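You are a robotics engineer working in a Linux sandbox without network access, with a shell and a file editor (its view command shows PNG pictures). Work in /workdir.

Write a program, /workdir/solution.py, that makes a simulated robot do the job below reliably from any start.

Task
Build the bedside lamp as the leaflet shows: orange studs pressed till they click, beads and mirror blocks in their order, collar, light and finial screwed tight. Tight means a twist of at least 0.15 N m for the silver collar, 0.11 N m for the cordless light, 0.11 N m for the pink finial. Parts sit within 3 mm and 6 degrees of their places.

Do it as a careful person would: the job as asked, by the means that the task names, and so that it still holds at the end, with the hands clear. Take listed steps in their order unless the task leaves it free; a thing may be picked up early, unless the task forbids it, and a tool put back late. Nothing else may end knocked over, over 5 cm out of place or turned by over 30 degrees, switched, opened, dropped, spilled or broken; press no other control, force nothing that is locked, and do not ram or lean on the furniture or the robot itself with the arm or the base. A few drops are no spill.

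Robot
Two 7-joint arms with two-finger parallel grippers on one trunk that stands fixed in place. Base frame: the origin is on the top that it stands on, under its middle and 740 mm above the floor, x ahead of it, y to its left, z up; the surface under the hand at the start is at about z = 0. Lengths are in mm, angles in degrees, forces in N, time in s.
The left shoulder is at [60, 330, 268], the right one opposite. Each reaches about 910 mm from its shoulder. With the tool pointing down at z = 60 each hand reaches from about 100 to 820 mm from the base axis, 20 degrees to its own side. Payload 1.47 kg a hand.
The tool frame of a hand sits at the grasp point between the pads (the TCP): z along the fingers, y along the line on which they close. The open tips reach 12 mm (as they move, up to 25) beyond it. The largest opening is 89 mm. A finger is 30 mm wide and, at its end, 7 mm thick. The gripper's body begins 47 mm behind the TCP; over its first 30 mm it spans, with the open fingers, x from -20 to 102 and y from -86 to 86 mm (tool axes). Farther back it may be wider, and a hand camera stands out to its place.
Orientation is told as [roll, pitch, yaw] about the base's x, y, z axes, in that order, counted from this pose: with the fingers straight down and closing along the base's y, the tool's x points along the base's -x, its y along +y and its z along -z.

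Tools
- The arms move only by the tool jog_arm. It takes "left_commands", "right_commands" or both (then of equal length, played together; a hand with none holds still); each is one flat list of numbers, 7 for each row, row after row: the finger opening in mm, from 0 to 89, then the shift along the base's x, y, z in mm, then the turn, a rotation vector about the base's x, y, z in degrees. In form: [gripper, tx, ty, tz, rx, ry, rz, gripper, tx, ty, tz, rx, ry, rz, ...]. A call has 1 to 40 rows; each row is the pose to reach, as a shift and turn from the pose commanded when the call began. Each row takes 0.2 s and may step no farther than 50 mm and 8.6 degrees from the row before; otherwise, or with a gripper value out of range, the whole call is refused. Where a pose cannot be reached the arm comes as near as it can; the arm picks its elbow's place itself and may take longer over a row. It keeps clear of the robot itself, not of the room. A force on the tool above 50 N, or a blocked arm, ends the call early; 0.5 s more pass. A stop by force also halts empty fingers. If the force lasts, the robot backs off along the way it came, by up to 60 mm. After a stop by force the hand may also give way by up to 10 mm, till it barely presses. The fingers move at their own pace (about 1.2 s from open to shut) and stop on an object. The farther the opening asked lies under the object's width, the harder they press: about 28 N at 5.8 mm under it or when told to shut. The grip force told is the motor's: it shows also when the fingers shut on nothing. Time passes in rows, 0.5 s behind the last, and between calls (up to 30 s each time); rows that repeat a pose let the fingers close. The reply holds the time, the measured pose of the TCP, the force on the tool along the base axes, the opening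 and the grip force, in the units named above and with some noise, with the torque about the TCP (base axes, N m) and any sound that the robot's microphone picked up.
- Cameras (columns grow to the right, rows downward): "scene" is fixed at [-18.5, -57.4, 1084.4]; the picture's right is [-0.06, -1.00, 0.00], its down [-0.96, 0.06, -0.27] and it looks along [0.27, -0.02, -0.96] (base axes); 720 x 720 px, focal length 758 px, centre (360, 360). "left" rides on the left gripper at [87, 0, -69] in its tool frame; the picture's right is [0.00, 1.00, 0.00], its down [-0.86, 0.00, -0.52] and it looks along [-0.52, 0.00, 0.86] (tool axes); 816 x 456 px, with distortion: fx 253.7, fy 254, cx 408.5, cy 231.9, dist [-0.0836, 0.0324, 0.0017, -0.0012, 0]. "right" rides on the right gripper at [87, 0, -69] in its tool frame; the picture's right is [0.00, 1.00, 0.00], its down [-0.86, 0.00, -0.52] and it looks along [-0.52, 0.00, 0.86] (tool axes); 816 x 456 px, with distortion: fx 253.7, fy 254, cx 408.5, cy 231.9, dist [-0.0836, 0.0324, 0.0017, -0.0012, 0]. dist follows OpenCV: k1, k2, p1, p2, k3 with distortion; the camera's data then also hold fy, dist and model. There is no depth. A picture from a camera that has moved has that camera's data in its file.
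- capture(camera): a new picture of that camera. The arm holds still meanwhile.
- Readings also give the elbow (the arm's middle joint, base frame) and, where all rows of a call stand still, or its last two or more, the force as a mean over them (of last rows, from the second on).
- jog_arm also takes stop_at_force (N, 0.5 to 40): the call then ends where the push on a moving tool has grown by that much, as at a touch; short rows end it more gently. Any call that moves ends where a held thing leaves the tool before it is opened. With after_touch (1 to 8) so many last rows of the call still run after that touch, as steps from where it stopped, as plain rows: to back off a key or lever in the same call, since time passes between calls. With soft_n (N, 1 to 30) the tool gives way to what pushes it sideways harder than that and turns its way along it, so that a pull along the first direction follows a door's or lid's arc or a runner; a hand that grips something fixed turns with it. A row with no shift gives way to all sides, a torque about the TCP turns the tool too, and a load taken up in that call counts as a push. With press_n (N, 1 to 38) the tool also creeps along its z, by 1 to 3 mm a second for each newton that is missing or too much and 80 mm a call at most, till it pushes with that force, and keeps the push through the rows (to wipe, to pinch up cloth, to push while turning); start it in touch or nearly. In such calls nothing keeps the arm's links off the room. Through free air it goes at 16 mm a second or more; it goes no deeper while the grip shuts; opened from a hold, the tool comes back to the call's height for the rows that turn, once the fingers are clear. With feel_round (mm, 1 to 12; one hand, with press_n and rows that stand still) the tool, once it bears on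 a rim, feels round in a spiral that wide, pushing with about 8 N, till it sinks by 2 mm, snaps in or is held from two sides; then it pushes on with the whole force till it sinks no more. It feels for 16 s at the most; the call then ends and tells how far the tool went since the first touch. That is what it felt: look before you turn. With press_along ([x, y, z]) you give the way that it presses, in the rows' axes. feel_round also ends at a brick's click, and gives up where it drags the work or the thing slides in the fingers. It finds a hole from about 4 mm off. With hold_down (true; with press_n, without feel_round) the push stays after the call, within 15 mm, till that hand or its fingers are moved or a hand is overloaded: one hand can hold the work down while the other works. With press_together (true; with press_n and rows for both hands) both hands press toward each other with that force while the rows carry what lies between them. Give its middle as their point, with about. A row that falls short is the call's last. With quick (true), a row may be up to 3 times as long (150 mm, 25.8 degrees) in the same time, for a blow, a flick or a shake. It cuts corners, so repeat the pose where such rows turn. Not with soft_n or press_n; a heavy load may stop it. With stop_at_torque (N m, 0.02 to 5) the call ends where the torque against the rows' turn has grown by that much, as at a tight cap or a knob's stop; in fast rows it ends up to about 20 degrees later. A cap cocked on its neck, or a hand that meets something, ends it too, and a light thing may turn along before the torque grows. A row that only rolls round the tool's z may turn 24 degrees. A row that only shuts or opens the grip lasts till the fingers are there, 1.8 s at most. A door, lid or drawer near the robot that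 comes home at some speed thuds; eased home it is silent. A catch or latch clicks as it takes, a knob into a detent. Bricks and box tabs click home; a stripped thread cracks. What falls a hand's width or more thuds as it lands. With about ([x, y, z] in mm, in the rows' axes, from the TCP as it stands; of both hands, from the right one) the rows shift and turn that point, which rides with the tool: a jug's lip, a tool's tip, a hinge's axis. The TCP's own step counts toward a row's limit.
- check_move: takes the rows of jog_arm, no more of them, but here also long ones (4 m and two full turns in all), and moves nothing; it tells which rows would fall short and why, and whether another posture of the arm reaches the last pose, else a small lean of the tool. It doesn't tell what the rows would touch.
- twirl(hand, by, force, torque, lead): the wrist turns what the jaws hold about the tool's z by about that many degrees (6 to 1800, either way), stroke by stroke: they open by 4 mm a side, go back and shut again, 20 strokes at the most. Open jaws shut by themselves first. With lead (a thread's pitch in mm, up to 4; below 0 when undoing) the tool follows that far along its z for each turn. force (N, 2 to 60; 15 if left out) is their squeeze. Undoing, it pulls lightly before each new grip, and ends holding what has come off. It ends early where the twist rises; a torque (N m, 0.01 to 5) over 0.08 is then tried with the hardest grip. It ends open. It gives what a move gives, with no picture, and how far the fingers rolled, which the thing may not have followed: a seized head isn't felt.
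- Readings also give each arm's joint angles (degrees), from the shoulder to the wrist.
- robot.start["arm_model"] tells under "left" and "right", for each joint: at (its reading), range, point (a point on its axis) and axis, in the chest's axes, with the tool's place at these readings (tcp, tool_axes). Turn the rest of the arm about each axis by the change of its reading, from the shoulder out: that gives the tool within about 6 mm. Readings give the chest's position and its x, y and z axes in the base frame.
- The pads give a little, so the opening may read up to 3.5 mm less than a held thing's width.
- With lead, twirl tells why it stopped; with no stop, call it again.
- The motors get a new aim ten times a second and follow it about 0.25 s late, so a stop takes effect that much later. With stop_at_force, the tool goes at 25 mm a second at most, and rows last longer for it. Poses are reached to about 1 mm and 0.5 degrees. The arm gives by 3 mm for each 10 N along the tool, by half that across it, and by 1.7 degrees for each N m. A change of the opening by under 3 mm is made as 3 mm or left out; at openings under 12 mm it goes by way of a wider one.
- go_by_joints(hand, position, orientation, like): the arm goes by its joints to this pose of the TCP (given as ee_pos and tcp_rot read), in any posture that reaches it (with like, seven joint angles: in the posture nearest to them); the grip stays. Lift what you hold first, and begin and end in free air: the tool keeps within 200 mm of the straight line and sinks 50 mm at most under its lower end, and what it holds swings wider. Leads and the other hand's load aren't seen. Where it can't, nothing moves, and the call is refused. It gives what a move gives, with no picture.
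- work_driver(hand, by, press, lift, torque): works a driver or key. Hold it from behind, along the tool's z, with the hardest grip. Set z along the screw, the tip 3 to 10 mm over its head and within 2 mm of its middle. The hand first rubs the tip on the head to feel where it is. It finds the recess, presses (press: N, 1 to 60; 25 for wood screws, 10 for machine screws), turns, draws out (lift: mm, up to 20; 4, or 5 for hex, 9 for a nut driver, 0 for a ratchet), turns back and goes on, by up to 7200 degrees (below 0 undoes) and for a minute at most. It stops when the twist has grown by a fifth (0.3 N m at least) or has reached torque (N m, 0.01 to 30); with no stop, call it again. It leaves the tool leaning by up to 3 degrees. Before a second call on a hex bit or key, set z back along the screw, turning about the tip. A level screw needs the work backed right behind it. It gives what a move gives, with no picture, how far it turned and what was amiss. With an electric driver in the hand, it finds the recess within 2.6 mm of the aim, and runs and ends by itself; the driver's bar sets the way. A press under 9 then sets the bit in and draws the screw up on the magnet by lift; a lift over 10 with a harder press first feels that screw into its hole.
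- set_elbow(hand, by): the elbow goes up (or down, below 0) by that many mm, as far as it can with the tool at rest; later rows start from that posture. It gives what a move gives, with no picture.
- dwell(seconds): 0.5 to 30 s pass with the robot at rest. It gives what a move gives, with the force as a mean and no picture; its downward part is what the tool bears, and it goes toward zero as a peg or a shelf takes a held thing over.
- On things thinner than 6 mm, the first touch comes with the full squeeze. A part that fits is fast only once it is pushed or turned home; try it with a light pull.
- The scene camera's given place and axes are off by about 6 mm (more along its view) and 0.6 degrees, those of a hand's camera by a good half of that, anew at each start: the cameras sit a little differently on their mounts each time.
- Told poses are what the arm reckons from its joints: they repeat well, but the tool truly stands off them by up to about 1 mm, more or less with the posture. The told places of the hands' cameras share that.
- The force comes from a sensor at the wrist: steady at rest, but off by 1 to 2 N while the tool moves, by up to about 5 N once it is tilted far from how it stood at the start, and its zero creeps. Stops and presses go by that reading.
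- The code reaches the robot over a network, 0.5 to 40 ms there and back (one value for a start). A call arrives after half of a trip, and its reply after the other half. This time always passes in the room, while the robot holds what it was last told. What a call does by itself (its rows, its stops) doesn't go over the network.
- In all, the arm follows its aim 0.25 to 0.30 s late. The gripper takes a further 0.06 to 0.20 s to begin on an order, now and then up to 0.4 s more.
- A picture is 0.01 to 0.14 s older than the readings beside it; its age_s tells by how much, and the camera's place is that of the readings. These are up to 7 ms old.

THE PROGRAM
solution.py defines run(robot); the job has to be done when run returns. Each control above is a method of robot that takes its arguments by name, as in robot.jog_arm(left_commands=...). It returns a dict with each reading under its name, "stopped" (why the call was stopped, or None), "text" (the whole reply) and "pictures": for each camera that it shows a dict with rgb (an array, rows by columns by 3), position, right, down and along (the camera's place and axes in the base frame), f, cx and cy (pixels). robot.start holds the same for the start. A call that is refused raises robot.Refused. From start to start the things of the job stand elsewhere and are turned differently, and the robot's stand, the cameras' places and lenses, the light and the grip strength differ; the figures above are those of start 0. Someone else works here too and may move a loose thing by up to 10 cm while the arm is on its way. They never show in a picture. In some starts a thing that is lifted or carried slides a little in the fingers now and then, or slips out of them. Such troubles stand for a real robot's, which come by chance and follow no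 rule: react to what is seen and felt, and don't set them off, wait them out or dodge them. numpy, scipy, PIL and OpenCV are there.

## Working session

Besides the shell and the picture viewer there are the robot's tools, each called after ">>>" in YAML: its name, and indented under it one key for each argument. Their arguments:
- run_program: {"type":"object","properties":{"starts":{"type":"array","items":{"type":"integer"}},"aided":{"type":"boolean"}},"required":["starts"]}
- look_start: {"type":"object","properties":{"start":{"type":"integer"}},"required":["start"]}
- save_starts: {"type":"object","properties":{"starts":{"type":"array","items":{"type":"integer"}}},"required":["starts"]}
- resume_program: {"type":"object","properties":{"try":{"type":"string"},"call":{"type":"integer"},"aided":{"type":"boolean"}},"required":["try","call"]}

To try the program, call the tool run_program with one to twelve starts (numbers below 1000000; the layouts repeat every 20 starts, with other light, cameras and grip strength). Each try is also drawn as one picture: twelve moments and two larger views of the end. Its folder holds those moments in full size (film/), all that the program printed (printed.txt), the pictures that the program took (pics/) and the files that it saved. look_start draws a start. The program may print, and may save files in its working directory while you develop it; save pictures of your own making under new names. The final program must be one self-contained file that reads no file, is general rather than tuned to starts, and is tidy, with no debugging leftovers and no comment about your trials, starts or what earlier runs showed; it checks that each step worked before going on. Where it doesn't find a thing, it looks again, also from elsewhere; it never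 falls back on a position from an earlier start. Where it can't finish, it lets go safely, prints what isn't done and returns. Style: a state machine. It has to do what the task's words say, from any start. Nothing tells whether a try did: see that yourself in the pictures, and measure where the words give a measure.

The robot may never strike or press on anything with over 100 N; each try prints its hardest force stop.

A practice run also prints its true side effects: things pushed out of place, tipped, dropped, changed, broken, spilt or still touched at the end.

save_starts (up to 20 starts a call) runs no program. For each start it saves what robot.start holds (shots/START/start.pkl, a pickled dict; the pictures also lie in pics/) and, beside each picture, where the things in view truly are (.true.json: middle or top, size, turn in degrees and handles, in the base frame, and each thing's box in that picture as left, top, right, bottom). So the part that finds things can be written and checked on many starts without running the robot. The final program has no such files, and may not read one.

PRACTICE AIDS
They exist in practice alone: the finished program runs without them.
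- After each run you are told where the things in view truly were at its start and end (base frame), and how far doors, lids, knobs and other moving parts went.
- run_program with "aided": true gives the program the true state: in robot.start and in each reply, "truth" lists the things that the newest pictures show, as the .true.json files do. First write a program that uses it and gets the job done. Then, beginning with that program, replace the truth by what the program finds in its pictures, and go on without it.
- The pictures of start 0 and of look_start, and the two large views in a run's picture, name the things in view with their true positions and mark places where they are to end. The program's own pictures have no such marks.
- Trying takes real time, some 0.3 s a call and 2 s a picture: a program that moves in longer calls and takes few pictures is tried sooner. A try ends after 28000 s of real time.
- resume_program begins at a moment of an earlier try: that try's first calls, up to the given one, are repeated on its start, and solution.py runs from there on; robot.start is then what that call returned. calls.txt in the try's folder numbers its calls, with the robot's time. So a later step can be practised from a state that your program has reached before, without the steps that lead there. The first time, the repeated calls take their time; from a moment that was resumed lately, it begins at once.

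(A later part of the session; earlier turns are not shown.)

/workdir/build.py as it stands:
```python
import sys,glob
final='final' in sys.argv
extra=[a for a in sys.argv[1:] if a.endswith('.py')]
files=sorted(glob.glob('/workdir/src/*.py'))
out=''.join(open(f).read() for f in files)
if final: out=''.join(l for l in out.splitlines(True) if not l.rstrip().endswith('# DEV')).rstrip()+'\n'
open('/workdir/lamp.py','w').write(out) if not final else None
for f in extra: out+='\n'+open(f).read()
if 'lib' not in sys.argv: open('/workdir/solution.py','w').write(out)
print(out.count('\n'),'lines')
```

>>> run_program:
  starts: [60,62,63,64,66,69,70,72,74,75,76,77]
  aided: true

```text
start 60: the program ran to its end; ended at 1249 s after 747 calls; force stops 0; side effects: none; picture: runs/027_start60/film.png
truly, at the start (base frame, mm): lamp base middle [392.0, -53.0, 93.0], turned -45.0 degrees; black bead middle [271.0, 321.0, 17.0], turned -154.0 degrees; mirror block middle [439.0, 188.0, 24.0], turned -124.0 degrees; pink bead middle [218.0, -6.0, 17.0], turned 21.0 degrees; mirror block middle [324.0, 130.0, 24.0], turned 0.0 degrees; blue bead middle [183.0, -154.0, 13.0], turned -90.0 degrees; mirror block middle [390.0, 95.0, 24.0], turned 177.0 degrees; black bead middle [403.0, 266.0, 17.0], turned -40.0 degrees; lamp shade middle [391.0, -424.0, 51.0], turned -146.0 degrees; orange gem stud middle [282.0, -274.0, 19.0], turned 90.0 degrees; orange gem stud middle [173.0, 20.0, 9.0], turned 35.0 degrees; orange gem stud middle [296.0, 23.0, 19.0], turned -5.0 degrees; orange gem stud middle [358.0, -184.0, 19.0], turned -32.0 degrees; silver collar middle [217.0, -451.0, 22.0], turned 150.0 degrees; cordless light middle [472.0, -186.0, 31.0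], turned 170.0 degrees; pink finial middle [369.0, 185.0, 21.0], turned -119.0 degrees
truly, at the end (base frame, mm): lamp base middle [392.0, -53.0, 93.0], turned -45.0 degrees; black bead middle [392.0, -52.0, 161.0], turned 153.0 degrees; mirror block middle [391.0, -53.0, 141.0], turned 135.0 degrees; pink bead middle [392.0, -52.0, 79.0], turned 10.0 degrees; mirror block middle [391.0, -53.0, 100.0], turned 136.0 degrees; blue bead middle [391.0, -53.0, 120.0], turned -110.0 degrees; mirror block middle [392.0, -52.0, 59.0], turned -44.0 degrees; black bead middle [392.0, -53.0, 38.0], turned -63.0 degrees; lamp shade middle [391.0, -424.0, 51.0], turned -146.0 degrees; orange gem stud middle [282.0, -274.0, 19.0], turned 90.0 degrees; orange gem stud middle [173.0, 20.0, 9.0], turned 35.0 degrees; orange gem stud middle [296.0, 23.0, 19.0], turned -5.0 degrees; orange gem stud middle [358.0, -184.0, 19.0], turned -32.0 degrees; silver collar middle [217.0, -451.0, 22.0], turned 150.0 degrees; cordless light middle [472.0, -186.0, 31.0], turned 170.0 degrees; pink finial middle [369.0, 185.0, 21.0], turned -119.0 degrees
Step 3: the block under the pink bead stands askew.
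Step 2: the mirror block jams the fingers.
Step 3: the block under the pink bead stands askew.
Step 3: the pink bead is not where it was.
Step 5: the block under the blue bead stands askew.
Step 7: the block under the black bead stands askew.
Step 6: the mirror block has slid in the fingers.
The lamp is built.
real time 3557 pictures 128

start 62: the program ran to its end; ended at 1034 s after 627 calls; force stops 0; side effects: none; picture: runs/027_start62/film.png
truly, at the start (base frame, mm): lamp base middle [395.0, -30.0, 93.0], turned 149.0 degrees; black bead middle [283.0, -61.0, 17.0], turned 131.0 degrees; mirror block middle [370.0, 259.0, 24.0], turned 45.0 degrees; pink bead middle [184.0, 260.0, 14.0], turned 76.0 degrees; mirror block middle [474.0, 298.0, 24.0], turned 40.0 degrees; blue bead middle [250.0, 15.0, 17.0], turned 93.0 degrees; mirror block middle [367.0, 114.0, 24.0], turned -60.0 degrees; black bead middle [308.0, 355.0, 17.0], turned 130.0 degrees; lamp shade middle [395.0, -285.0, 51.0], turned -90.0 degrees; orange gem stud middle [168.0, 82.0, 9.0], turned 119.0 degrees; orange gem stud middle [142.0, -22.0, 9.0], turned 107.0 degrees; orange gem stud middle [267.0, -309.0, 19.0], turned -55.0 degrees; orange gem stud middle [497.0, -280.0, 19.0], turned 25.0 degrees; silver collar middle [365.0, -384.0, 22.0], turned -51.0 degrees; cordless light middle [376.0, -139.0, 31.0], turned 119.0 degrees; pink finial middle [495.0, 62.0, 21.0], turned -159.0 degrees
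truly, at the end (base frame, mm): lamp base middle [395.0, -30.0, 93.0], turned 149.0 degrees; black bead middle [395.0, -30.0, 38.0], turned 122.0 degrees; mirror block middle [395.0, -29.0, 100.0], turned -121.0 degrees; pink bead middle [395.0, -29.0, 79.0], turned 49.0 degrees; mirror block middle [395.0, -29.0, 141.0], turned -30.0 degrees; blue bead middle [395.0, -30.0, 120.0], turned -69.0 degrees; mirror block middle [396.0, -30.0, 59.0], turned 148.0 degrees; black bead middle [395.0, -30.0, 161.0], turned 84.0 degrees; lamp shade middle [395.0, -285.0, 51.0], turned -90.0 degrees; orange gem stud middle [168.0, 82.0, 9.0], turned 119.0 degrees; orange gem stud middle [142.0, -22.0, 9.0], turned 107.0 degrees; orange gem stud middle [267.0, -309.0, 19.0], turned -55.0 degrees; orange gem stud middle [497.0, -280.0, 19.0], turned 25.0 degrees; silver collar middle [365.0, -384.0, 22.0], turned -51.0 degrees; cordless light middle [376.0, -139.0, 31.0], turned 119.0 degrees; pink finial middle [495.0, 62.0, 21.0], turned -159.0 degrees
Step 3: the block under the pink bead stands askew.
Step 5: the block under the blue bead stands askew.
Step 7: the black bead is not where it was.
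Step 7: the block under the black bead stands askew.
The lamp is built.
real time 3032 pictures 107

start 63: the program ran to its end; ended at 937 s after 554 calls; force stops 0; side effects: none; picture: runs/027_start63/film.png
truly, at the start (base frame, mm): lamp base middle [393.0, 17.0, 93.0], turned 12.0 degrees; black bead middle [55.0, 74.0, 7.0], turned 170.0 degrees; mirror block middle [407.0, 354.0, 24.0], turned -69.0 degrees; pink bead middle [201.0, 31.0, 17.0], turned -9.0 degrees; mirror block middle [493.0, 190.0, 24.0], turned 60.0 degrees; blue bead middle [218.0, 112.0, 17.0], turned 67.0 degrees; mirror block middle [310.0, 156.0, 24.0], turned 99.0 degrees; black bead middle [458.0, 275.0, 17.0], turned 116.0 degrees; lamp shade middle [242.0, -359.0, 51.0], turned -8.0 degrees; orange gem stud middle [161.0, -256.0, 9.0], turned 12.0 degrees; orange gem stud middle [241.0, -71.0, 19.0], turned 75.0 degrees; orange gem stud middle [168.0, -116.0, 8.0], turned -59.0 degrees; orange gem stud middle [412.0, -152.0, 19.0], turned -91.0 degrees; silver collar middle [375.0, -110.0, 22.0], turned 81.0 degrees; cordless light middle [472.0, -124.0, 31.0], turned 70.0 degrees; pink finial middle [485.0, -14.0, 21.0], turned 136.0 degrees
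truly, at the end (base frame, mm): lamp base middle [393.0, 17.0, 93.0], turned 12.0 degrees; black bead middle [393.0, 17.0, 161.0], turned 45.0 degrees; mirror block middle [393.0, 17.0, 141.0], turned -168.0 degrees; pink bead middle [393.0, 17.0, 79.0], turned 168.0 degrees; mirror block middle [393.0, 17.0, 100.0], turned -79.0 degrees; blue bead middle [393.0, 17.0, 120.0], turned 45.0 degrees; mirror block middle [393.0, 18.0, 59.0], turned 11.0 degrees; black bead middle [393.0, 17.0, 38.0], turned 54.0 degrees; lamp shade middle [242.0, -359.0, 51.0], turned -8.0 degrees; orange gem stud middle [161.0, -256.0, 9.0], turned 12.0 degrees; orange gem stud middle [241.0, -71.0, 19.0], turned 75.0 degrees; orange gem stud middle [168.0, -116.0, 8.0], turned -59.0 degrees; orange gem stud middle [412.0, -152.0, 19.0], turned -91.0 degrees; silver collar middle [375.0, -110.0, 22.0], turned 81.0 degrees; cordless light middle [472.0, -124.0, 31.0], turned 70.0 degrees; pink finial middle [485.0, -14.0, 21.0], turned 136.0 degrees
Step 3: the block under the pink bead stands askew.
Step 5: the block under the blue bead stands askew.
Step 7: the block under the black bead stands askew.
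The lamp is built.
real time 2731 pictures 96

start 64: the program ran to its end; ended at 964 s after 582 calls; force stops 0; side effects: none; picture: runs/027_start64/film.png
truly, at the start (base frame, mm): lamp base middle [317.0, -78.0, 93.0], turned 167.0 degrees; black bead middle [238.0, 43.0, 17.0], turned -131.0 degrees; mirror block middle [362.0, 113.0, 24.0], turned -27.0 degrees; pink bead middle [98.0, -77.0, 7.0], turned -10.0 degrees; mirror block middle [312.0, 22.0, 24.0], turned 38.0 degrees; blue bead middle [92.0, 127.0, 7.0], turned 54.0 degrees; mirror block middle [438.0, -125.0, 24.0], turned -108.0 degrees; black bead middle [423.0, -37.0, 17.0], turned 29.0 degrees; lamp shade middle [369.0, -432.0, 51.0], turned -140.0 degrees; orange gem stud middle [122.0, -137.0, 9.0], turned 13.0 degrees; orange gem stud middle [142.0, -11.0, 19.0], turned 24.0 degrees; orange gem stud middle [163.0, -109.0, 19.0], turned 37.0 degrees; orange gem stud middle [372.0, -277.0, 19.0], turned 34.0 degrees; silver collar middle [370.0, -186.0, 22.0], turned -133.0 degrees; cordless light middle [429.0, -193.0, 31.0], turned 7.0 degrees; pink finial middle [344.0, 219.0, 21.0], turned -153.0 degrees
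truly, at the end (base frame, mm): lamp base middle [317.0, -78.0, 93.0], turned 167.0 degrees; black bead middle [318.0, -78.0, 161.0], turned 76.0 degrees; mirror block middle [317.0, -77.0, 141.0], turned -103.0 degrees; pink bead middle [317.0, -77.0, 79.0], turned -20.0 degrees; mirror block middle [317.0, -78.0, 59.0], turned 76.0 degrees; blue bead middle [317.0, -77.0, 120.0], turned 39.0 degrees; mirror block middle [317.0, -78.0, 100.0], turned -13.0 degrees; black bead middle [317.0, -78.0, 38.0], turned 121.0 degrees; lamp shade middle [369.0, -432.0, 51.0], turned -140.0 degrees; orange gem stud middle [122.0, -137.0, 9.0], turned 13.0 degrees; orange gem stud middle [142.0, -11.0, 19.0], turned 24.0 degrees; orange gem stud middle [163.0, -109.0, 19.0], turned 37.0 degrees; orange gem stud middle [372.0, -277.0, 19.0], turned 34.0 degrees; silver collar middle [370.0, -186.0, 22.0], turned -133.0 degrees; cordless light middle [429.0, -193.0, 31.0], turned 7.0 degrees; pink finial middle [344.0, 219.0, 21.0], turned -153.0 degrees
Step 1: the black bead is not where it was.
Step 3: the block under the pink bead stands askew.
Step 5: the block under the blue bead stands askew.
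Step 7: the block under the black bead stands askew.
The lamp is built.
real time 2863 pictures 103

start 66: the program ran to its end; ended at 1043 s after 637 calls; force stops 0; side effects: none; picture: runs/027_start66/film.png
truly, at the start (base frame, mm): lamp base middle [265.0, -105.0, 93.0], turned -90.0 degrees; black bead middle [217.0, 2.0, 17.0], turned -147.0 degrees; mirror block middle [367.0, 30.0, 24.0], turned 14.0 degrees; pink bead middle [95.0, -174.0, 7.0], turned -8.0 degrees; mirror block middle [381.0, -104.0, 24.0], turned 152.0 degrees; blue bead middle [87.0, -14.0, 7.0], turned 148.0 degrees; mirror block middle [395.0, -173.0, 24.0], turned -177.0 degrees; black bead middle [351.0, 179.0, 17.0], turned 157.0 degrees; lamp shade middle [345.0, -385.0, 51.0], turned -90.0 degrees; orange gem stud middle [229.0, -383.0, 19.0], turned -24.0 degrees; orange gem stud middle [250.0, -343.0, 19.0], turned 101.0 degrees; orange gem stud middle [149.0, -267.0, 19.0], turned -6.0 degrees; orange gem stud middle [172.0, -453.0, 19.0], turned 6.0 degrees; silver collar middle [267.0, -480.0, 22.0], turned 143.0 degrees; cordless light middle [309.0, -261.0, 31.0], turned 14.0 degrees; pink finial middle [318.0, -184.0, 21.0], turned -149.0 degrees
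truly, at the end (base frame, mm): lamp base middle [265.0, -105.0, 93.0], turned -90.0 degrees; black bead middle [265.0, -105.0, 38.0], turned -134.0 degrees; mirror block middle [265.0, -104.0, 141.0], turned 91.0 degrees; pink bead middle [265.0, -104.0, 79.0], turned -82.0 degrees; mirror block middle [265.0, -105.0, 59.0], turned 180.0 degrees; blue bead middle [265.0, -104.0, 120.0], turned -179.0 degrees; mirror block middle [265.0, -105.0, 100.0], turned -180.0 degrees; black bead middle [264.0, -105.0, 161.0], turned -64.0 degrees; lamp shade middle [345.0, -385.0, 51.0], turned -90.0 degrees; orange gem stud middle [229.0, -383.0, 19.0], turned -24.0 degrees; orange gem stud middle [250.0, -343.0, 19.0], turned 101.0 degrees; orange gem stud middle [149.0, -267.0, 19.0], turned -6.0 degrees; orange gem stud middle [172.0, -453.0, 19.0], turned 6.0 degrees; silver collar middle [267.0, -480.0, 22.0], turned 143.0 degrees; cordless light middle [309.0, -261.0, 31.0], turned 14.0 degrees; pink finial middle [318.0, -184.0, 21.0], turned -149.0 degrees
Step 3: the block under the pink bead stands askew.
Step 2: the mirror block jams the fingers.
Step 3: the block under the pink bead stands askew.
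Step 5: the block under the blue bead stands askew.
Step 7: the block under the black bead stands askew.
The lamp is built.
real time 2965 pictures 110

start 69: the program ran to its end; ended at 990 s after 605 calls; force stops 0; side effects: none; picture: runs/027_start69/film.png
truly, at the start (base frame, mm): lamp base middle [310.0, -77.0, 93.0], turned -90.0 degrees; black bead middle [200.0, -141.0, 17.0], turned 142.0 degrees; mirror block middle [385.0, 165.0, 24.0], turned -58.0 degrees; pink bead middle [193.0, 1.0, 17.0], turned 158.0 degrees; mirror block middle [393.0, 43.0, 24.0], turned -118.0 degrees; blue bead middle [246.0, 289.0, 17.0], turned 132.0 degrees; mirror block middle [338.0, 7.0, 24.0], turned 36.0 degrees; black bead middle [447.0, 112.0, 17.0], turned 150.0 degrees; lamp shade middle [390.0, -452.0, 51.0], turned 55.0 degrees; orange gem stud middle [242.0, 27.0, 19.0], turned 143.0 degrees; orange gem stud middle [298.0, -156.0, 19.0], turned -48.0 degrees; orange gem stud middle [171.0, -297.0, 9.0], turned -157.0 degrees; orange gem stud middle [447.0, -322.0, 19.0], turned -62.0 degrees; silver collar middle [371.0, -224.0, 22.0], turned 171.0 degrees; cordless light middle [448.0, -190.0, 31.0], turned 49.0 degrees; pink finial middle [440.0, -137.0, 21.0], turned -176.0 degrees
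truly, at the end (base frame, mm): lamp base middle [310.0, -77.0, 93.0], turned -90.0 degrees; black bead middle [309.0, -78.0, 161.0], turned 127.0 degrees; mirror block middle [309.0, -77.0, 141.0], turned 0.0 degrees; pink bead middle [309.0, -77.0, 79.0], turned -157.0 degrees; mirror block middle [309.0, -77.0, 100.0], turned 90.0 degrees; blue bead middle [309.0, -78.0, 120.0], turned -151.0 degrees; mirror block middle [309.0, -77.0, 59.0], turned -90.0 degrees; black bead middle [309.0, -77.0, 38.0], turned 149.0 degrees; lamp shade middle [390.0, -452.0, 51.0], turned 55.0 degrees; orange gem stud middle [242.0, 27.0, 19.0], turned 143.0 degrees; orange gem stud middle [298.0, -156.0, 19.0], turned -48.0 degrees; orange gem stud middle [171.0, -297.0, 9.0], turned -157.0 degrees; orange gem stud middle [447.0, -322.0, 19.0], turned -62.0 degrees; silver collar middle [371.0, -224.0, 22.0], turned 171.0 degrees; cordless light middle [448.0, -190.0, 31.0], turned 49.0 degrees; pink finial middle [440.0, -137.0, 21.0], turned -176.0 degrees
Step 3: the block under the pink bead stands askew.
Step 3: the fingers did not close on the pink bead.
Step 5: the block under the blue bead stands askew.
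Step 7: the block under the black bead stands askew.
The lamp is built.
real time 2760 pictures 105

start 70: the program ran to its end; ended at 934 s after 575 calls; force stops 0; side effects: none; picture: runs/027_start70/film.png
truly, at the start (base frame, mm): lamp base middle [269.0, 36.0, 93.0], turned -109.0 degrees; mirror block middle [384.0, -117.0, 24.0], turned -16.0 degrees; pink bead middle [2.0, 209.0, 7.0], turned 97.0 degrees; mirror block middle [272.0, 298.0, 24.0], turned 64.0 degrees; blue bead middle [86.0, 29.0, 7.0], turned 71.0 degrees; mirror block middle [293.0, 202.0, 24.0], turned 42.0 degrees; black bead middle [348.0, 141.0, 17.0], turned -112.0 degrees; lamp shade middle [321.0, -299.0, 51.0], turned 87.0 degrees; orange gem stud middle [230.0, -260.0, 19.0], turned -147.0 degrees; orange gem stud middle [128.0, -166.0, 9.0], turned 104.0 degrees; orange gem stud middle [115.0, -128.0, 9.0], turned 97.0 degrees; orange gem stud middle [271.0, -446.0, 19.0], turned -25.0 degrees; silver collar middle [282.0, -399.0, 22.0], turned 39.0 degrees; cordless light middle [348.0, -180.0, 31.0], turned 160.0 degrees; pink finial middle [339.0, 275.0, 21.0], turned 26.0 degrees; leaflet middle [577.0, -55.0, 133.0], turned -90.0 degrees
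truly, at the end (base frame, mm): lamp base middle [269.0, 36.0, 93.0], turned -109.0 degrees; black bead middle [269.0, 37.0, 161.0], turned -16.0 degrees; mirror block middle [269.0, 37.0, 100.0], turned -19.0 degrees; pink bead middle [269.0, 37.0, 79.0], turned 45.0 degrees; mirror block middle [269.0, 36.0, 141.0], turned 160.0 degrees; blue bead middle [269.0, 36.0, 120.0], turned -12.0 degrees; mirror block middle [269.0, 37.0, 59.0], turned 71.0 degrees; black bead middle [269.0, 36.0, 38.0], turned -133.0 degrees; lamp shade middle [321.0, -299.0, 51.0], turned 87.0 degrees; orange gem stud middle [230.0, -260.0, 19.0], turned -147.0 degrees; orange gem stud middle [128.0, -166.0, 9.0], turned 104.0 degrees; orange gem stud middle [115.0, -128.0, 9.0], turned 97.0 degrees; orange gem stud middle [271.0, -446.0, 19.0], turned -25.0 degrees; silver collar middle [282.0, -399.0, 22.0], turned 39.0 degrees; cordless light middle [348.0, -180.0, 31.0], turned 160.0 degrees; pink finial middle [339.0, 275.0, 21.0], turned 26.0 degrees
Step 3: the block under the pink bead stands askew.
Step 5: the block under the blue bead stands askew.
Step 7: the block under the black bead stands askew.
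The lamp is built.
real time 2639 pictures 103

start 72: the program ran to its end; ended at 1378 s after 882 calls; force stops 0; side effects: none; picture: runs/027_start72/film.png
truly, at the start (base frame, mm): lamp base middle [440.0, 136.0, 93.0], turned 11.0 degrees; black bead middle [270.0, -88.0, 17.0], turned 161.0 degrees; mirror block middle [406.0, -136.0, 24.0], turned 169.0 degrees; pink bead middle [229.0, 280.0, 17.0], turned -145.0 degrees; mirror block middle [317.0, 76.0, 24.0], turned 106.0 degrees; blue bead middle [235.0, 162.0, 17.0], turned 11.0 degrees; mirror block middle [480.0, -49.0, 24.0], turned 122.0 degrees; black bead middle [340.0, 224.0, 17.0], turned -11.0 degrees; lamp shade middle [435.0, -458.0, 51.0], turned -16.0 degrees; orange gem stud middle [146.0, 59.0, 8.0], turned -135.0 degrees; orange gem stud middle [189.0, -80.0, 19.0], turned 99.0 degrees; orange gem stud middle [308.0, -227.0, 19.0], turned -7.0 degrees; orange gem stud middle [319.0, -345.0, 19.0], turned -4.0 degrees; silver collar middle [393.0, -210.0, 22.0], turned 90.0 degrees; cordless light middle [399.0, -284.0, 31.0], turned 0.0 degrees; pink finial middle [319.0, -5.0, 21.0], turned 139.0 degrees
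truly, at the end (base frame, mm): lamp base middle [440.0, 137.0, 93.0], turned 10.0 degrees; black bead middle [440.0, 136.0, 161.0], turned -151.0 degrees; mirror block middle [441.0, 137.0, 100.0], turned -173.0 degrees; pink bead middle [441.0, 137.0, 79.0], turned -24.0 degrees; mirror block middle [440.0, 137.0, 59.0], turned -172.0 degrees; blue bead middle [440.0, 136.0, 120.0], turned -100.0 degrees; mirror block middle [439.0, 136.0, 141.0], turned -80.0 degrees; black bead middle [440.0, 137.0, 38.0], turned 19.0 degrees; lamp shade middle [435.0, -458.0, 51.0], turned -16.0 degrees; orange gem stud middle [146.0, 59.0, 8.0], turned -135.0 degrees; orange gem stud middle [189.0, -80.0, 19.0], turned 99.0 degrees; orange gem stud middle [305.0, -229.0, 19.0], turned -10.0 degrees; orange gem stud middle [319.0, -345.0, 19.0], turned -4.0 degrees; silver collar middle [393.0, -210.0, 22.0], turned 90.0 degrees; cordless light middle [397.0, -292.0, 29.0], turned -107.0 degrees; pink finial middle [319.0, -5.0, 21.0], turned 139.0 degrees
Step 1: the black bead slipped out of the fingers.
Step 1: the black bead is not where it was.
Step 1: the black bead is not where it was.
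Step 3: the pink bead is not where it was.
Step 3: the block under the pink bead stands askew.
Step 2: the mirror block jams the fingers.
Step 3: the block under the pink bead stands askew.
Step 5: the block under the blue bead stands askew.
Step 7: the block under the black bead stands askew.
The lamp is built.
real time 4127 pictures 157

start 74: the program ran to its end; ended at 995 s after 599 calls; force stops 0; side effects: none; picture: runs/027_start74/film.png
truly, at the start (base frame, mm): lamp base middle [423.0, 99.0, 93.0], turned 156.0 degrees; black bead middle [304.0, 13.0, 17.0], turned -21.0 degrees; mirror block middle [370.0, 451.0, 24.0], turned 79.0 degrees; pink bead middle [300.0, 170.0, 17.0], turned -101.0 degrees; mirror block middle [315.0, 448.0, 24.0], turned -106.0 degrees; blue bead middle [236.0, 466.0, 17.0], turned 21.0 degrees; mirror block middle [346.0, 269.0, 24.0], turned -121.0 degrees; black bead middle [425.0, 415.0, 17.0], turned 168.0 degrees; lamp shade middle [436.0, -206.0, 51.0], turned 177.0 degrees; orange gem stud middle [176.0, 99.0, 9.0], turned -103.0 degrees; orange gem stud middle [217.0, 57.0, 19.0], turned -173.0 degrees; orange gem stud middle [200.0, -3.0, 19.0], turned -80.0 degrees; orange gem stud middle [289.0, -304.0, 19.0], turned 163.0 degrees; silver collar middle [337.0, -73.0, 22.0], turned 154.0 degrees; cordless light middle [484.0, -30.0, 31.0], turned -88.0 degrees; pink finial middle [493.0, 297.0, 21.0], turned -141.0 degrees
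truly, at the end (base frame, mm): lamp base middle [423.0, 99.0, 93.0], turned 156.0 degrees; black bead middle [422.0, 99.0, 38.0], turned -27.0 degrees; mirror block middle [422.0, 99.0, 100.0], turned -114.0 degrees; pink bead middle [423.0, 99.0, 79.0], turned -9.0 degrees; mirror block middle [423.0, 99.0, 141.0], turned -114.0 degrees; blue bead middle [423.0, 99.0, 120.0], turned 87.0 degrees; mirror block middle [423.0, 100.0, 59.0], turned 156.0 degrees; black bead middle [423.0, 99.0, 161.0], turned 109.0 degrees; lamp shade middle [436.0, -206.0, 51.0], turned 177.0 degrees; orange gem stud middle [176.0, 99.0, 9.0], turned -103.0 degrees; orange gem stud middle [217.0, 57.0, 19.0], turned -173.0 degrees; orange gem stud middle [200.0, -3.0, 19.0], turned -80.0 degrees; orange gem stud middle [289.0, -304.0, 19.0], turned 163.0 degrees; silver collar middle [337.0, -73.0, 22.0], turned 154.0 degrees; cordless light middle [484.0, -30.0, 31.0], turned -88.0 degrees; pink finial middle [493.0, 297.0, 21.0], turned -141.0 degrees
Step 3: the block under the pink bead stands askew.
Step 5: the block under the blue bead stands askew.
Step 6: the mirror block has slid in the fingers.
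Step 7: the block under the black bead stands askew.
The lamp is built.
real time 2977 pictures 106

start 75: the program ran to its end; ended at 1024 s after 603 calls; force stops 0; side effects: none; picture: runs/027_start75/film.png
truly, at the start (base frame, mm): lamp base middle [428.0, -118.0, 93.0], turned 123.0 degrees; black bead middle [293.0, 26.0, 17.0], turned 109.0 degrees; mirror block middle [401.0, 102.0, 24.0], turned -129.0 degrees; pink bead middle [199.0, -80.0, 17.0], turned 144.0 degrees; mirror block middle [406.0, 183.0, 24.0], turned 14.0 degrees; blue bead middle [183.0, -19.0, 13.0], turned -22.0 degrees; mirror block middle [402.0, 7.0, 24.0], turned 27.0 degrees; black bead middle [459.0, 81.0, 17.0], turned -169.0 degrees; lamp shade middle [370.0, -420.0, 51.0], turned -4.0 degrees; orange gem stud middle [280.0, -48.0, 19.0], turned -134.0 degrees; orange gem stud middle [179.0, -128.0, 9.0], turned -156.0 degrees; orange gem stud middle [258.0, -329.0, 19.0], turned -23.0 degrees; orange gem stud middle [272.0, -514.0, 19.0], turned 140.0 degrees; silver collar middle [317.0, -282.0, 22.0], turned -75.0 degrees; cordless light middle [466.0, -251.0, 31.0], turned -151.0 degrees; pink finial middle [485.0, -3.0, 21.0], turned 79.0 degrees
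truly, at the end (base frame, mm): lamp base middle [427.0, -119.0, 93.0], turned 121.0 degrees; black bead middle [427.0, -119.0, 38.0], turned 68.0 degrees; mirror block middle [427.0, -120.0, 100.0], turned -59.0 degrees; pink bead middle [428.0, -119.0, 79.0], turned -122.0 degrees; mirror block middle [427.0, -119.0, 141.0], turned -59.0 degrees; blue bead middle [428.0, -119.0, 120.0], turned 90.0 degrees; mirror block middle [427.0, -119.0, 59.0], turned 28.0 degrees; black bead middle [427.0, -119.0, 161.0], turned 131.0 degrees; lamp shade middle [370.0, -420.0, 51.0], turned -4.0 degrees; orange gem stud middle [280.0, -48.0, 19.0], turned -134.0 degrees; orange gem stud middle [179.0, -128.0, 9.0], turned -156.0 degrees; orange gem stud middle [258.0, -329.0, 19.0], turned -23.0 degrees; orange gem stud middle [272.0, -514.0, 19.0], turned 140.0 degrees; silver collar middle [317.0, -282.0, 22.0], turned -75.0 degrees; cordless light middle [466.0, -251.0, 31.0], turned -151.0 degrees; pink finial middle [485.0, -3.0, 21.0], turned 79.0 degrees
Step 3: the block under the pink bead stands askew.
Step 5: the block under the blue bead stands askew.
Step 7: the block under the black bead stands askew.
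The lamp is built.
real time 3114 pictures 101

start 76: the program ran to its end; ended at 931 s after 576 calls; force stops 0; side effects: none; picture: runs/027_start76/film.png
truly, at the start (base frame, mm): lamp base middle [398.0, 130.0, 93.0], turned 112.0 degrees; black bead middle [281.0, 258.0, 17.0], turned -78.0 degrees; mirror block middle [478.0, 279.0, 24.0], turned 179.0 degrees; pink bead middle [278.0, 139.0, 17.0], turned 151.0 degrees; mirror block middle [384.0, 448.0, 24.0], turned 142.0 degrees; blue bead middle [180.0, 267.0, 12.0], turned 152.0 degrees; mirror block middle [445.0, 403.0, 24.0], turned 149.0 degrees; black bead middle [371.0, 250.0, 17.0], turned 130.0 degrees; lamp shade middle [342.0, -260.0, 51.0], turned -173.0 degrees; orange gem stud middle [165.0, -192.0, 9.0], turned -28.0 degrees; orange gem stud middle [191.0, -1.0, 19.0], turned -23.0 degrees; orange gem stud middle [214.0, -143.0, 19.0], turned 76.0 degrees; orange gem stud middle [250.0, -320.0, 19.0], turned -2.0 degrees; silver collar middle [397.0, 11.0, 22.0], turned -118.0 degrees; cordless light middle [367.0, -143.0, 31.0], turned -111.0 degrees; pink finial middle [315.0, 443.0, 21.0], turned 108.0 degrees
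truly, at the end (base frame, mm): lamp base middle [398.0, 130.0, 93.0], turned 112.0 degrees; black bead middle [398.0, 130.0, 161.0], turned 155.0 degrees; mirror block middle [398.0, 129.0, 59.0], turned 22.0 degrees; pink bead middle [398.0, 130.0, 79.0], turned -171.0 degrees; mirror block middle [398.0, 130.0, 141.0], turned 112.0 degrees; blue bead middle [399.0, 130.0, 120.0], turned 114.0 degrees; mirror block middle [398.0, 129.0, 100.0], turned 112.0 degrees; black bead middle [398.0, 130.0, 38.0], turned 91.0 degrees; lamp shade middle [342.0, -260.0, 51.0], turned -173.0 degrees; orange gem stud middle [165.0, -192.0, 9.0], turned -28.0 degrees; orange gem stud middle [191.0, -1.0, 19.0], turned -23.0 degrees; orange gem stud middle [214.0, -143.0, 19.0], turned 76.0 degrees; orange gem stud middle [250.0, -320.0, 19.0], turned -2.0 degrees; silver collar middle [397.0, 11.0, 22.0], turned -118.0 degrees; cordless light middle [367.0, -143.0, 31.0], turned -111.0 degrees; pink finial middle [315.0, 443.0, 21.0], turned 108.0 degrees
Step 3: the block under the pink bead stands askew.
Step 5: the block under the blue bead stands askew.
Step 6: the mirror block is not where it was.
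Step 7: the block under the black bead stands askew.
The lamp is built.
real time 2556 pictures 106

start 77: the program ran to its end; ended at 1012 s after 607 calls; force stops 0; side effects: none; picture: runs/027_start77/film.png
truly, at the start (base frame, mm): lamp base middle [438.0, 51.0, 93.0], turned 109.0 degrees; black bead middle [254.0, 236.0, 17.0], turned 30.0 degrees; mirror block middle [331.0, 97.0, 24.0], turned 29.0 degrees; pink bead middle [240.0, 354.0, 17.0], turned 40.0 degrees; mirror block middle [475.0, 162.0, 24.0], turned -135.0 degrees; blue bead middle [178.0, 212.0, 14.0], turned 58.0 degrees; mirror block middle [427.0, 302.0, 24.0], turned -34.0 degrees; black bead middle [354.0, 162.0, 17.0], turned 62.0 degrees; lamp shade middle [335.0, -373.0, 51.0], turned -74.0 degrees; orange gem stud middle [154.0, 128.0, 9.0], turned -14.0 degrees; orange gem stud middle [195.0, -224.0, 19.0], turned -122.0 degrees; orange gem stud middle [175.0, -154.0, 9.0], turned 166.0 degrees; orange gem stud middle [350.0, -101.0, 19.0], turned -128.0 degrees; silver collar middle [493.0, -231.0, 22.0], turned 159.0 degrees; cordless light middle [338.0, -172.0, 31.0], turned -31.0 degrees; pink finial middle [345.0, 301.0, 21.0], turned -2.0 degrees
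truly, at the end (base frame, mm): lamp base middle [437.0, 51.0, 93.0], turned 109.0 degrees; black bead middle [438.0, 50.0, 161.0], turned -60.0 degrees; mirror block middle [437.0, 51.0, 100.0], turned 18.0 degrees; pink bead middle [438.0, 50.0, 79.0], turned 118.0 degrees; mirror block middle [437.0, 50.0, 59.0], turned 18.0 degrees; blue bead middle [437.0, 50.0, 120.0], turned 17.0 degrees; mirror block middle [437.0, 51.0, 141.0], turned -72.0 degrees; black bead middle [438.0, 50.0, 38.0], turned 81.0 degrees; lamp shade middle [335.0, -373.0, 51.0], turned -74.0 degrees; orange gem stud middle [154.0, 128.0, 9.0], turned -14.0 degrees; orange gem stud middle [195.0, -224.0, 19.0], turned -122.0 degrees; orange gem stud middle [175.0, -154.0, 9.0], turned 166.0 degrees; orange gem stud middle [350.0, -101.0, 19.0], turned -128.0 degrees; silver collar middle [493.0, -231.0, 22.0], turned 159.0 degrees; cordless light middle [338.0, -172.0, 31.0], turned -31.0 degrees; pink finial middle [345.0, 301.0, 21.0], turned -2.0 degrees
Step 2: the mirror block is not where it was.
Step 3: the block under the pink bead stands askew.
Step 5: the block under the blue bead stands askew.
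Step 7: the block under the black bead stands askew.
The lamp is built.
real time 2985 pictures 106
```

```bash
cd /workdir; rm -rf src_v9; cp -r src src_v9; python3 build.py final; cp solution.py final_v9.py; awk 'length>120' solution.py; python3 lint.py solution.py; grep -h CRASH runs/027*/trace.txt | head; for s in 69 72; do echo == $s; grep -n -B14 -A3 "did not close\|slipped out" runs/027_start$s/trace.txt | cut -c1-190; done
```

```text
1935 lines
unused local oval body_points
unused local shoulder links
unused local elbow links
unused local wrist links
unused local flange links
unused local side genexpr
unused local side genexpr
unused local middle dot_edges
unused local weight dot_edges
unused local stretch dot_edges
unused local height spoke_edges
unused local half mirror_edges
unused local x mirror_edges
unused local y mirror_edges
unused local z mirror_edges
unused local rim mirror_edges
undefined self top
undefined lamp top
undefined part top
unused local without solids
unused local solids best_views
unused local span locate
unused local by genexpr
unused local block locate_covered
unused local around forget_moved
unused local lying grip_yaws
unused local robot __init__
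unused local yaw overview
unused local lean overview
unused local large find_missing
unused local known search
unused globals {'lamp_shape', 'run'}
unused attrs set()
unknown attrs set()
long lines []
== 69
231-      . l jog_a  [445.3 294.7 110.6] [   0  -20 -100] F [1 1 1] w 88.8    
232-    examine #42 pink bead [438.9 260.3  10. ] tilt 0 yaw 0 score 0.68 [(0, 167), (90, -17), (90, -17), (90, -18)] err [-0.1 -0.7 -0.5] true tilt 0 yaw -86.0 [10.0, 23.0]
233-STATE pick 2 sb 0 t 1013 349
234-      . l jog_a  [453.8 340.  236. ] [   0  -20 -100] F [1 0 0] w 88.8    
235-      . l go_by  [229.3 630.  430.4] [   0    0 -130] F [0 0 0] w 88.8 [-62 -22   1 106   0  97 -11]   
236-      . r go_by  [ 603.  -342.6  372.8] [   1   17 -174] F [0 0 0] w 88.8 [ -7  -1   6 100   1  64  -7]   
237-      . r go_by  [437.  254.9 296.2] [   0   35 -120] F [-1  0  0] w 88.8 [54 20  4 95  1 30 -4]   
238-      . r go_by  [435.9 255.6 237.2] [   0   35 -120] F [-1  0  0] w 88.8 [ 53  23   4 100   0  22  -3]   
239-      . r jog_a  [437.  255.3  85. ] [   0   35 -120] F [-1 -1  0] w 45.1    
240-   grip [-9.  -0.  22.6] [ 0.6  0.  -0.8] opening 45.5 cost 7.3
241-    hover #43 pink bead [438.5 260.6  10. ] tilt 0 yaw 0 score 0.43 [-0.4  0.3  0. ] err [-0.5 -0.4 -0.5] true tilt 0 yaw -86.0 [10.0, 23.0]
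242-      . r jog_a {'stop_at_force': 10} [434.7 256.1  40.7] [   0   35 -120] F [-1 -1  0] w 45.1    
243-      . r jog_a  [434.7 256.   40.6] [   0   35 -120] F [-1  0  0] w 0.0    
244-      . r jog_a  [434.7 256.   40.6] [   0   35 -120] F [-1  0  0] w 45.6    
245:SETBACK the fingers did not close on the pink bead
246-STATE recover 2 sb 1 t 1060 368
247-      . r jog_a  [434.7 256.   40.5] [   0   35 -120] F [-1  0  0] w 45.6    
248-      . r jog_a  [434.9 255.8 236.3] [   0   35 -120] F [-1  0  0] w 45.6    
== 72
65-      . r jog_a  [270.1 -87.7 116.5] [ 0  0 20] F [0 0 0] w 88.7    
66-    examine #19 black bead [269.3 -86.8  10. ] tilt 0 yaw 0 score 0.64 [(0, 155), (90, 4), (90, 4), (90, 0)] err [-0.7  1.2 -0.5] true tilt 0 yaw 161.0 [10.0, 23.0]
67-STATE pick 0 sb 0 t 422 119
68-      . r jog_a  [269.8 -87.8 232.1] [ 0  0 20] F [0 0 0] w 88.7    
69-      . r go_by  [269.7 -86.7 232.4] [   0    0 -135] F [0 0 0] w 88.7 [ 49 -30   0 144   0  66   4]   
70-      . r jog_a  [268.5 -87.2  81.4] [   0    0 -135] F [0 0 0] w 46.1    
71-   grip [ 0.   0.  20.1] [ 0.  0. -1.] opening 45.5 cost 1.4
72-    hover #20 black bead [269.6 -87.3  10. ] tilt 0 yaw 0 score 0.68 [ 0.3 -0.5  0. ] err [-0.4  0.7 -0.5] true tilt 0 yaw 161.0 [10.0, 23.0]
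73-      . r jog_a {'stop_at_force': 10} [269.7 -87.1  36.1] [   0    0 -135] F [0 0 0] w 46.1    
74-      . r jog_a  [269.7 -87.   36.2] [   0    0 -135] F [0 0 0] w 30.7    
75-    in hand #21 black bead score 0.68 -> 0.44 seen [0.3 0. ] true [ 0.5  0.2 -0.5] tilt (0, 0)
76-      . r jog_a  [270.3 -86.9 233.7] [   0    0 -135] F [0 0 0] w 30.7    
77-STATE carry 0 sb 0 t 460 133
78-      . r go_by  [335.7  -2.6 263.4] [   0    0 -131] F [ 0  1 -1] w 0.0 [ 48  -9   2 121   0  69   1] stopped (right hand): the held thing left the tool; the commanded pose is now the me
79:SETBACK the black bead slipped out of the fingers
80-STATE recover 0 sb 1 t 464 135
81-      . r jog_a  [335.4  -2.8 264.8] [   0    0 -131] F [0 0 0] w 0.0    
82-STATE choose 0 sb 1 t 467 136
```

```bash
cd /workdir; grep -n -v "^      \. " runs/027_start72/trace.txt | sed -n 18,75p | cut -c1-200; grep -h "SKEW \|MISLED" runs/027*/trace.txt | tr '\n' ' ' | sed 's/\(\.[0-9]\)[0-9]*/\1/g'
```

```text
58:    survey #17 lamp base [439.6 136.5  10. ] tilt 0 yaw 10 score 0.66 err [-0.4  0.5  0.5] true tilt 0 yaw 11.0 [10.0, 177.0]
59:STATE choose 0 sb 0 t 351 79
60:STATE examine 0 sb 0 t 351 79
66:    examine #19 black bead [269.3 -86.8  10. ] tilt 0 yaw 0 score 0.64 [(0, 155), (90, 4), (90, 4), (90, 0)] err [-0.7  1.2 -0.5] true tilt 0 yaw 161.0 [10.0, 23.0]
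67:STATE pick 0 sb 0 t 422 119
71:   grip [ 0.   0.  20.1] [ 0.  0. -1.] opening 45.5 cost 1.4
72:    hover #20 black bead [269.6 -87.3  10. ] tilt 0 yaw 0 score 0.68 [ 0.3 -0.5  0. ] err [-0.4  0.7 -0.5] true tilt 0 yaw 161.0 [10.0, 23.0]
75:    in hand #21 black bead score 0.68 -> 0.44 seen [0.3 0. ] true [ 0.5  0.2 -0.5] tilt (0, 0)
77:STATE carry 0 sb 0 t 460 133
79:SETBACK the black bead slipped out of the fingers
80:STATE recover 0 sb 1 t 464 135
82:STATE choose 0 sb 1 t 467 136
83:STATE search 0 sb 1 t 467 136
92:    found #24 black bead [485.7  89.3  16.6] tilt 31 yaw 99 score 0.53 err [ 145.3 -131.4    5.2] true tilt 0 yaw -11.0 [10.0, 23.0]
93:STATE choose 0 sb 1 t 493 147
94:STATE examine 0 sb 1 t 493 147
105:    examine #26 black bead [476.1  88.1  16.2] tilt 37 yaw 78 score 0.48 [(38, 59), (37, 58), (35, 54), (90, 27), (90, 27)] err [ 135.9 -131.9    4.3] true tilt 0 yaw -11.0 [10.0, 23.0]
106:STATE pick 0 sb 1 t 531 165
107:STATE examine 0 sb 1 t 532 165
117:    examine #28 mirror block [479.9 -48.9  10. ] tilt 0 yaw 31 score 0.55 [(0, 198), (0, 197), (0, 191), (90, 77), (90, 76)] err [-0.1  0.1  0. ] true tilt 0 yaw 122.0 [10.0, 38.0]
118:STATE pick 0 sb 1 t 572 184
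122:   grip [5.  0.  7.3] [ 0.  0. -1.] opening 41.9 cost 2.8
123:    hover #29 mirror block [480.1 -49.3  10. ] tilt 0 yaw 31 score 0.62 [ 0.2 -0.4  0. ] err [ 0.1 -0.3  0. ] true tilt 0 yaw 122.0 [10.0, 38.0]
127:STATE set_down 0 sb 1 t 598 197
130:    in hand #30 mirror block score 0.62 -> 0.71 seen [-0.6  0.2] true [-0.6  0.3 -0.8] tilt (5, 5)
133:   set down [ 296. -118.   24.] tilt 0
135:STATE choose 0 sb 1 t 642 209
136:STATE examine 0 sb 1 t 642 209
145:    examine #32 black bead [486.   99.8  15.7] tilt 29 yaw 159 score 0.33 [(30, 24), (28, 21), (28, 17), (90, 12), (90, 11)] err [ 143.1 -122.7    4.3] true tilt 0 yaw -11.0 [10.0, 23.0]
146:SETBACK the black bead is not where it was
147:STATE recover 0 sb 2 t 675 225
150:STATE choose 0 sb 2 t 681 228
151:STATE search 0 sb 2 t 681 228
160:    found #35 black bead [504.7 152.8  16.4] tilt 89 yaw -179 score 0.32 err [158.2 -71.2  -0.6] true tilt 0 yaw -11.0 [10.0, 23.0]
161:STATE choose 0 sb 2 t 705 238
162:STATE examine 0 sb 2 t 705 238
169:    examine #37 black bead [507.2 138.4  16.4] tilt 89 yaw 177 score 0.36 [(90, 29), (90, 20), (90, 20), (27, 1), (24, -1)] err [160.7 -85.3  -0.6] true tilt 0 yaw -11.0 [10.0, 23.0]
170:STATE pick 0 sb 2 t 729 251
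171:SETBACK the black bead is not where it was
172:STATE recover 0 sb 3 t 729 251
175:STATE choose 0 sb 3 t 735 254
176:STATE examine 0 sb 3 t 735 254
182:    examine #39 black bead [340.  224.4  10. ] tilt 0 yaw 0 score 0.68 [(0, 158), (25, 33), (26, 30), (31, 19), (90, 7)] err [ 0.   0.4 -0.5] true tilt 0 yaw -11.0 [10.0, 23.0]
183:STATE pick 0 sb 3 t 756 264
187:   grip [ 0.   0.  20.1] [ 0.  0. -1.] opening 45.5 cost 2.0
188:    hover #40 black bead [339.6 224.6  10. ] tilt 0 yaw 0 score 0.70 [-0.4  0.2  0. ] err [-0.4  0.6 -0.5] true tilt 0 yaw -11.0 [10.0, 23.0]
191:    in hand #41 black bead score 0.70 -> 0.50 seen [ 0.3 -0.1] true [ 0.4  0.4 -0.5] tilt (0, 0)
193:STATE carry 0 sb 3 t 790 278
195:    in hand #42 black bead score 0.50 -> 0.51 seen [-0.4  0.4] true [-0.1  0.3  0.1] tilt (0, 0)
196:    lamp #42 lamp base [439.4 136.4  10. ] tilt 0 yaw 10 score 0.67 [-0.2 -0.   0. ] 1 err [-0.6  0.4  0.5] true tilt 0 yaw 11.0 [10.0, 177.0]
198:STATE slide_on 0 sb 3 t 799 282
200:    left 73.0 lowest 73.1
201:STATE let_go 0 sb 3 t 817 290
203:STATE check 0 sb 3 t 820 292
205:    lamp #43 lamp base [439.5 136.5  10. ] tilt 0 yaw 10 score 0.62 [0.1 0.  0. ] 1 err [-0.5  0.5  0.5] true tilt 0 yaw 11.0 [10.0, 177.0]
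206:    check #43 black bead [439.5 136.5  31.7] tilt 0 yaw 10 score 0.58 high -0.3 askew 0.0 err [-0.5  0.5 -0.8] true tilt 0 yaw 21.0 [32.0, 45.0]
207:STATE choose 1 sb 0 t 824 293
208:STATE examine 1 sb 0 t 824 293
SKEW -44.7 MISLED -16.7 SKEW 42.5 SKEW 36.2 SKEW 9.1 SKEW 0.0 SKEW -41.2 SKEW 36.3 SKEW 16.6 SKEW -24.5 SKEW -44.5 SKEW 35.4 SKEW 16.7 SKEW 0.0 SKEW -12.5 MISLED 15.4 SKEW -10.9 SKEW 0.0 SKEW -41.5 SKEW 0.0 SKEW -42.1 SKEW -44.0 SKEW -24.7 SKEW 0.0 SKEW -41.3 SKEW -23.8 MISLED 4.1 SKEW -24.4 SKEW 34.2 SKEW -42.8 SKEW 38.5 SKEW 17.1 SKEW -12.2 SKEW 16.1 SKEW -11.8 SKEW -23.6 SKEW 36.0 SKEW 16.5 SKEW -40.8 SKEW 35.7 SKEW -44.9 SKEW -43.8 
```

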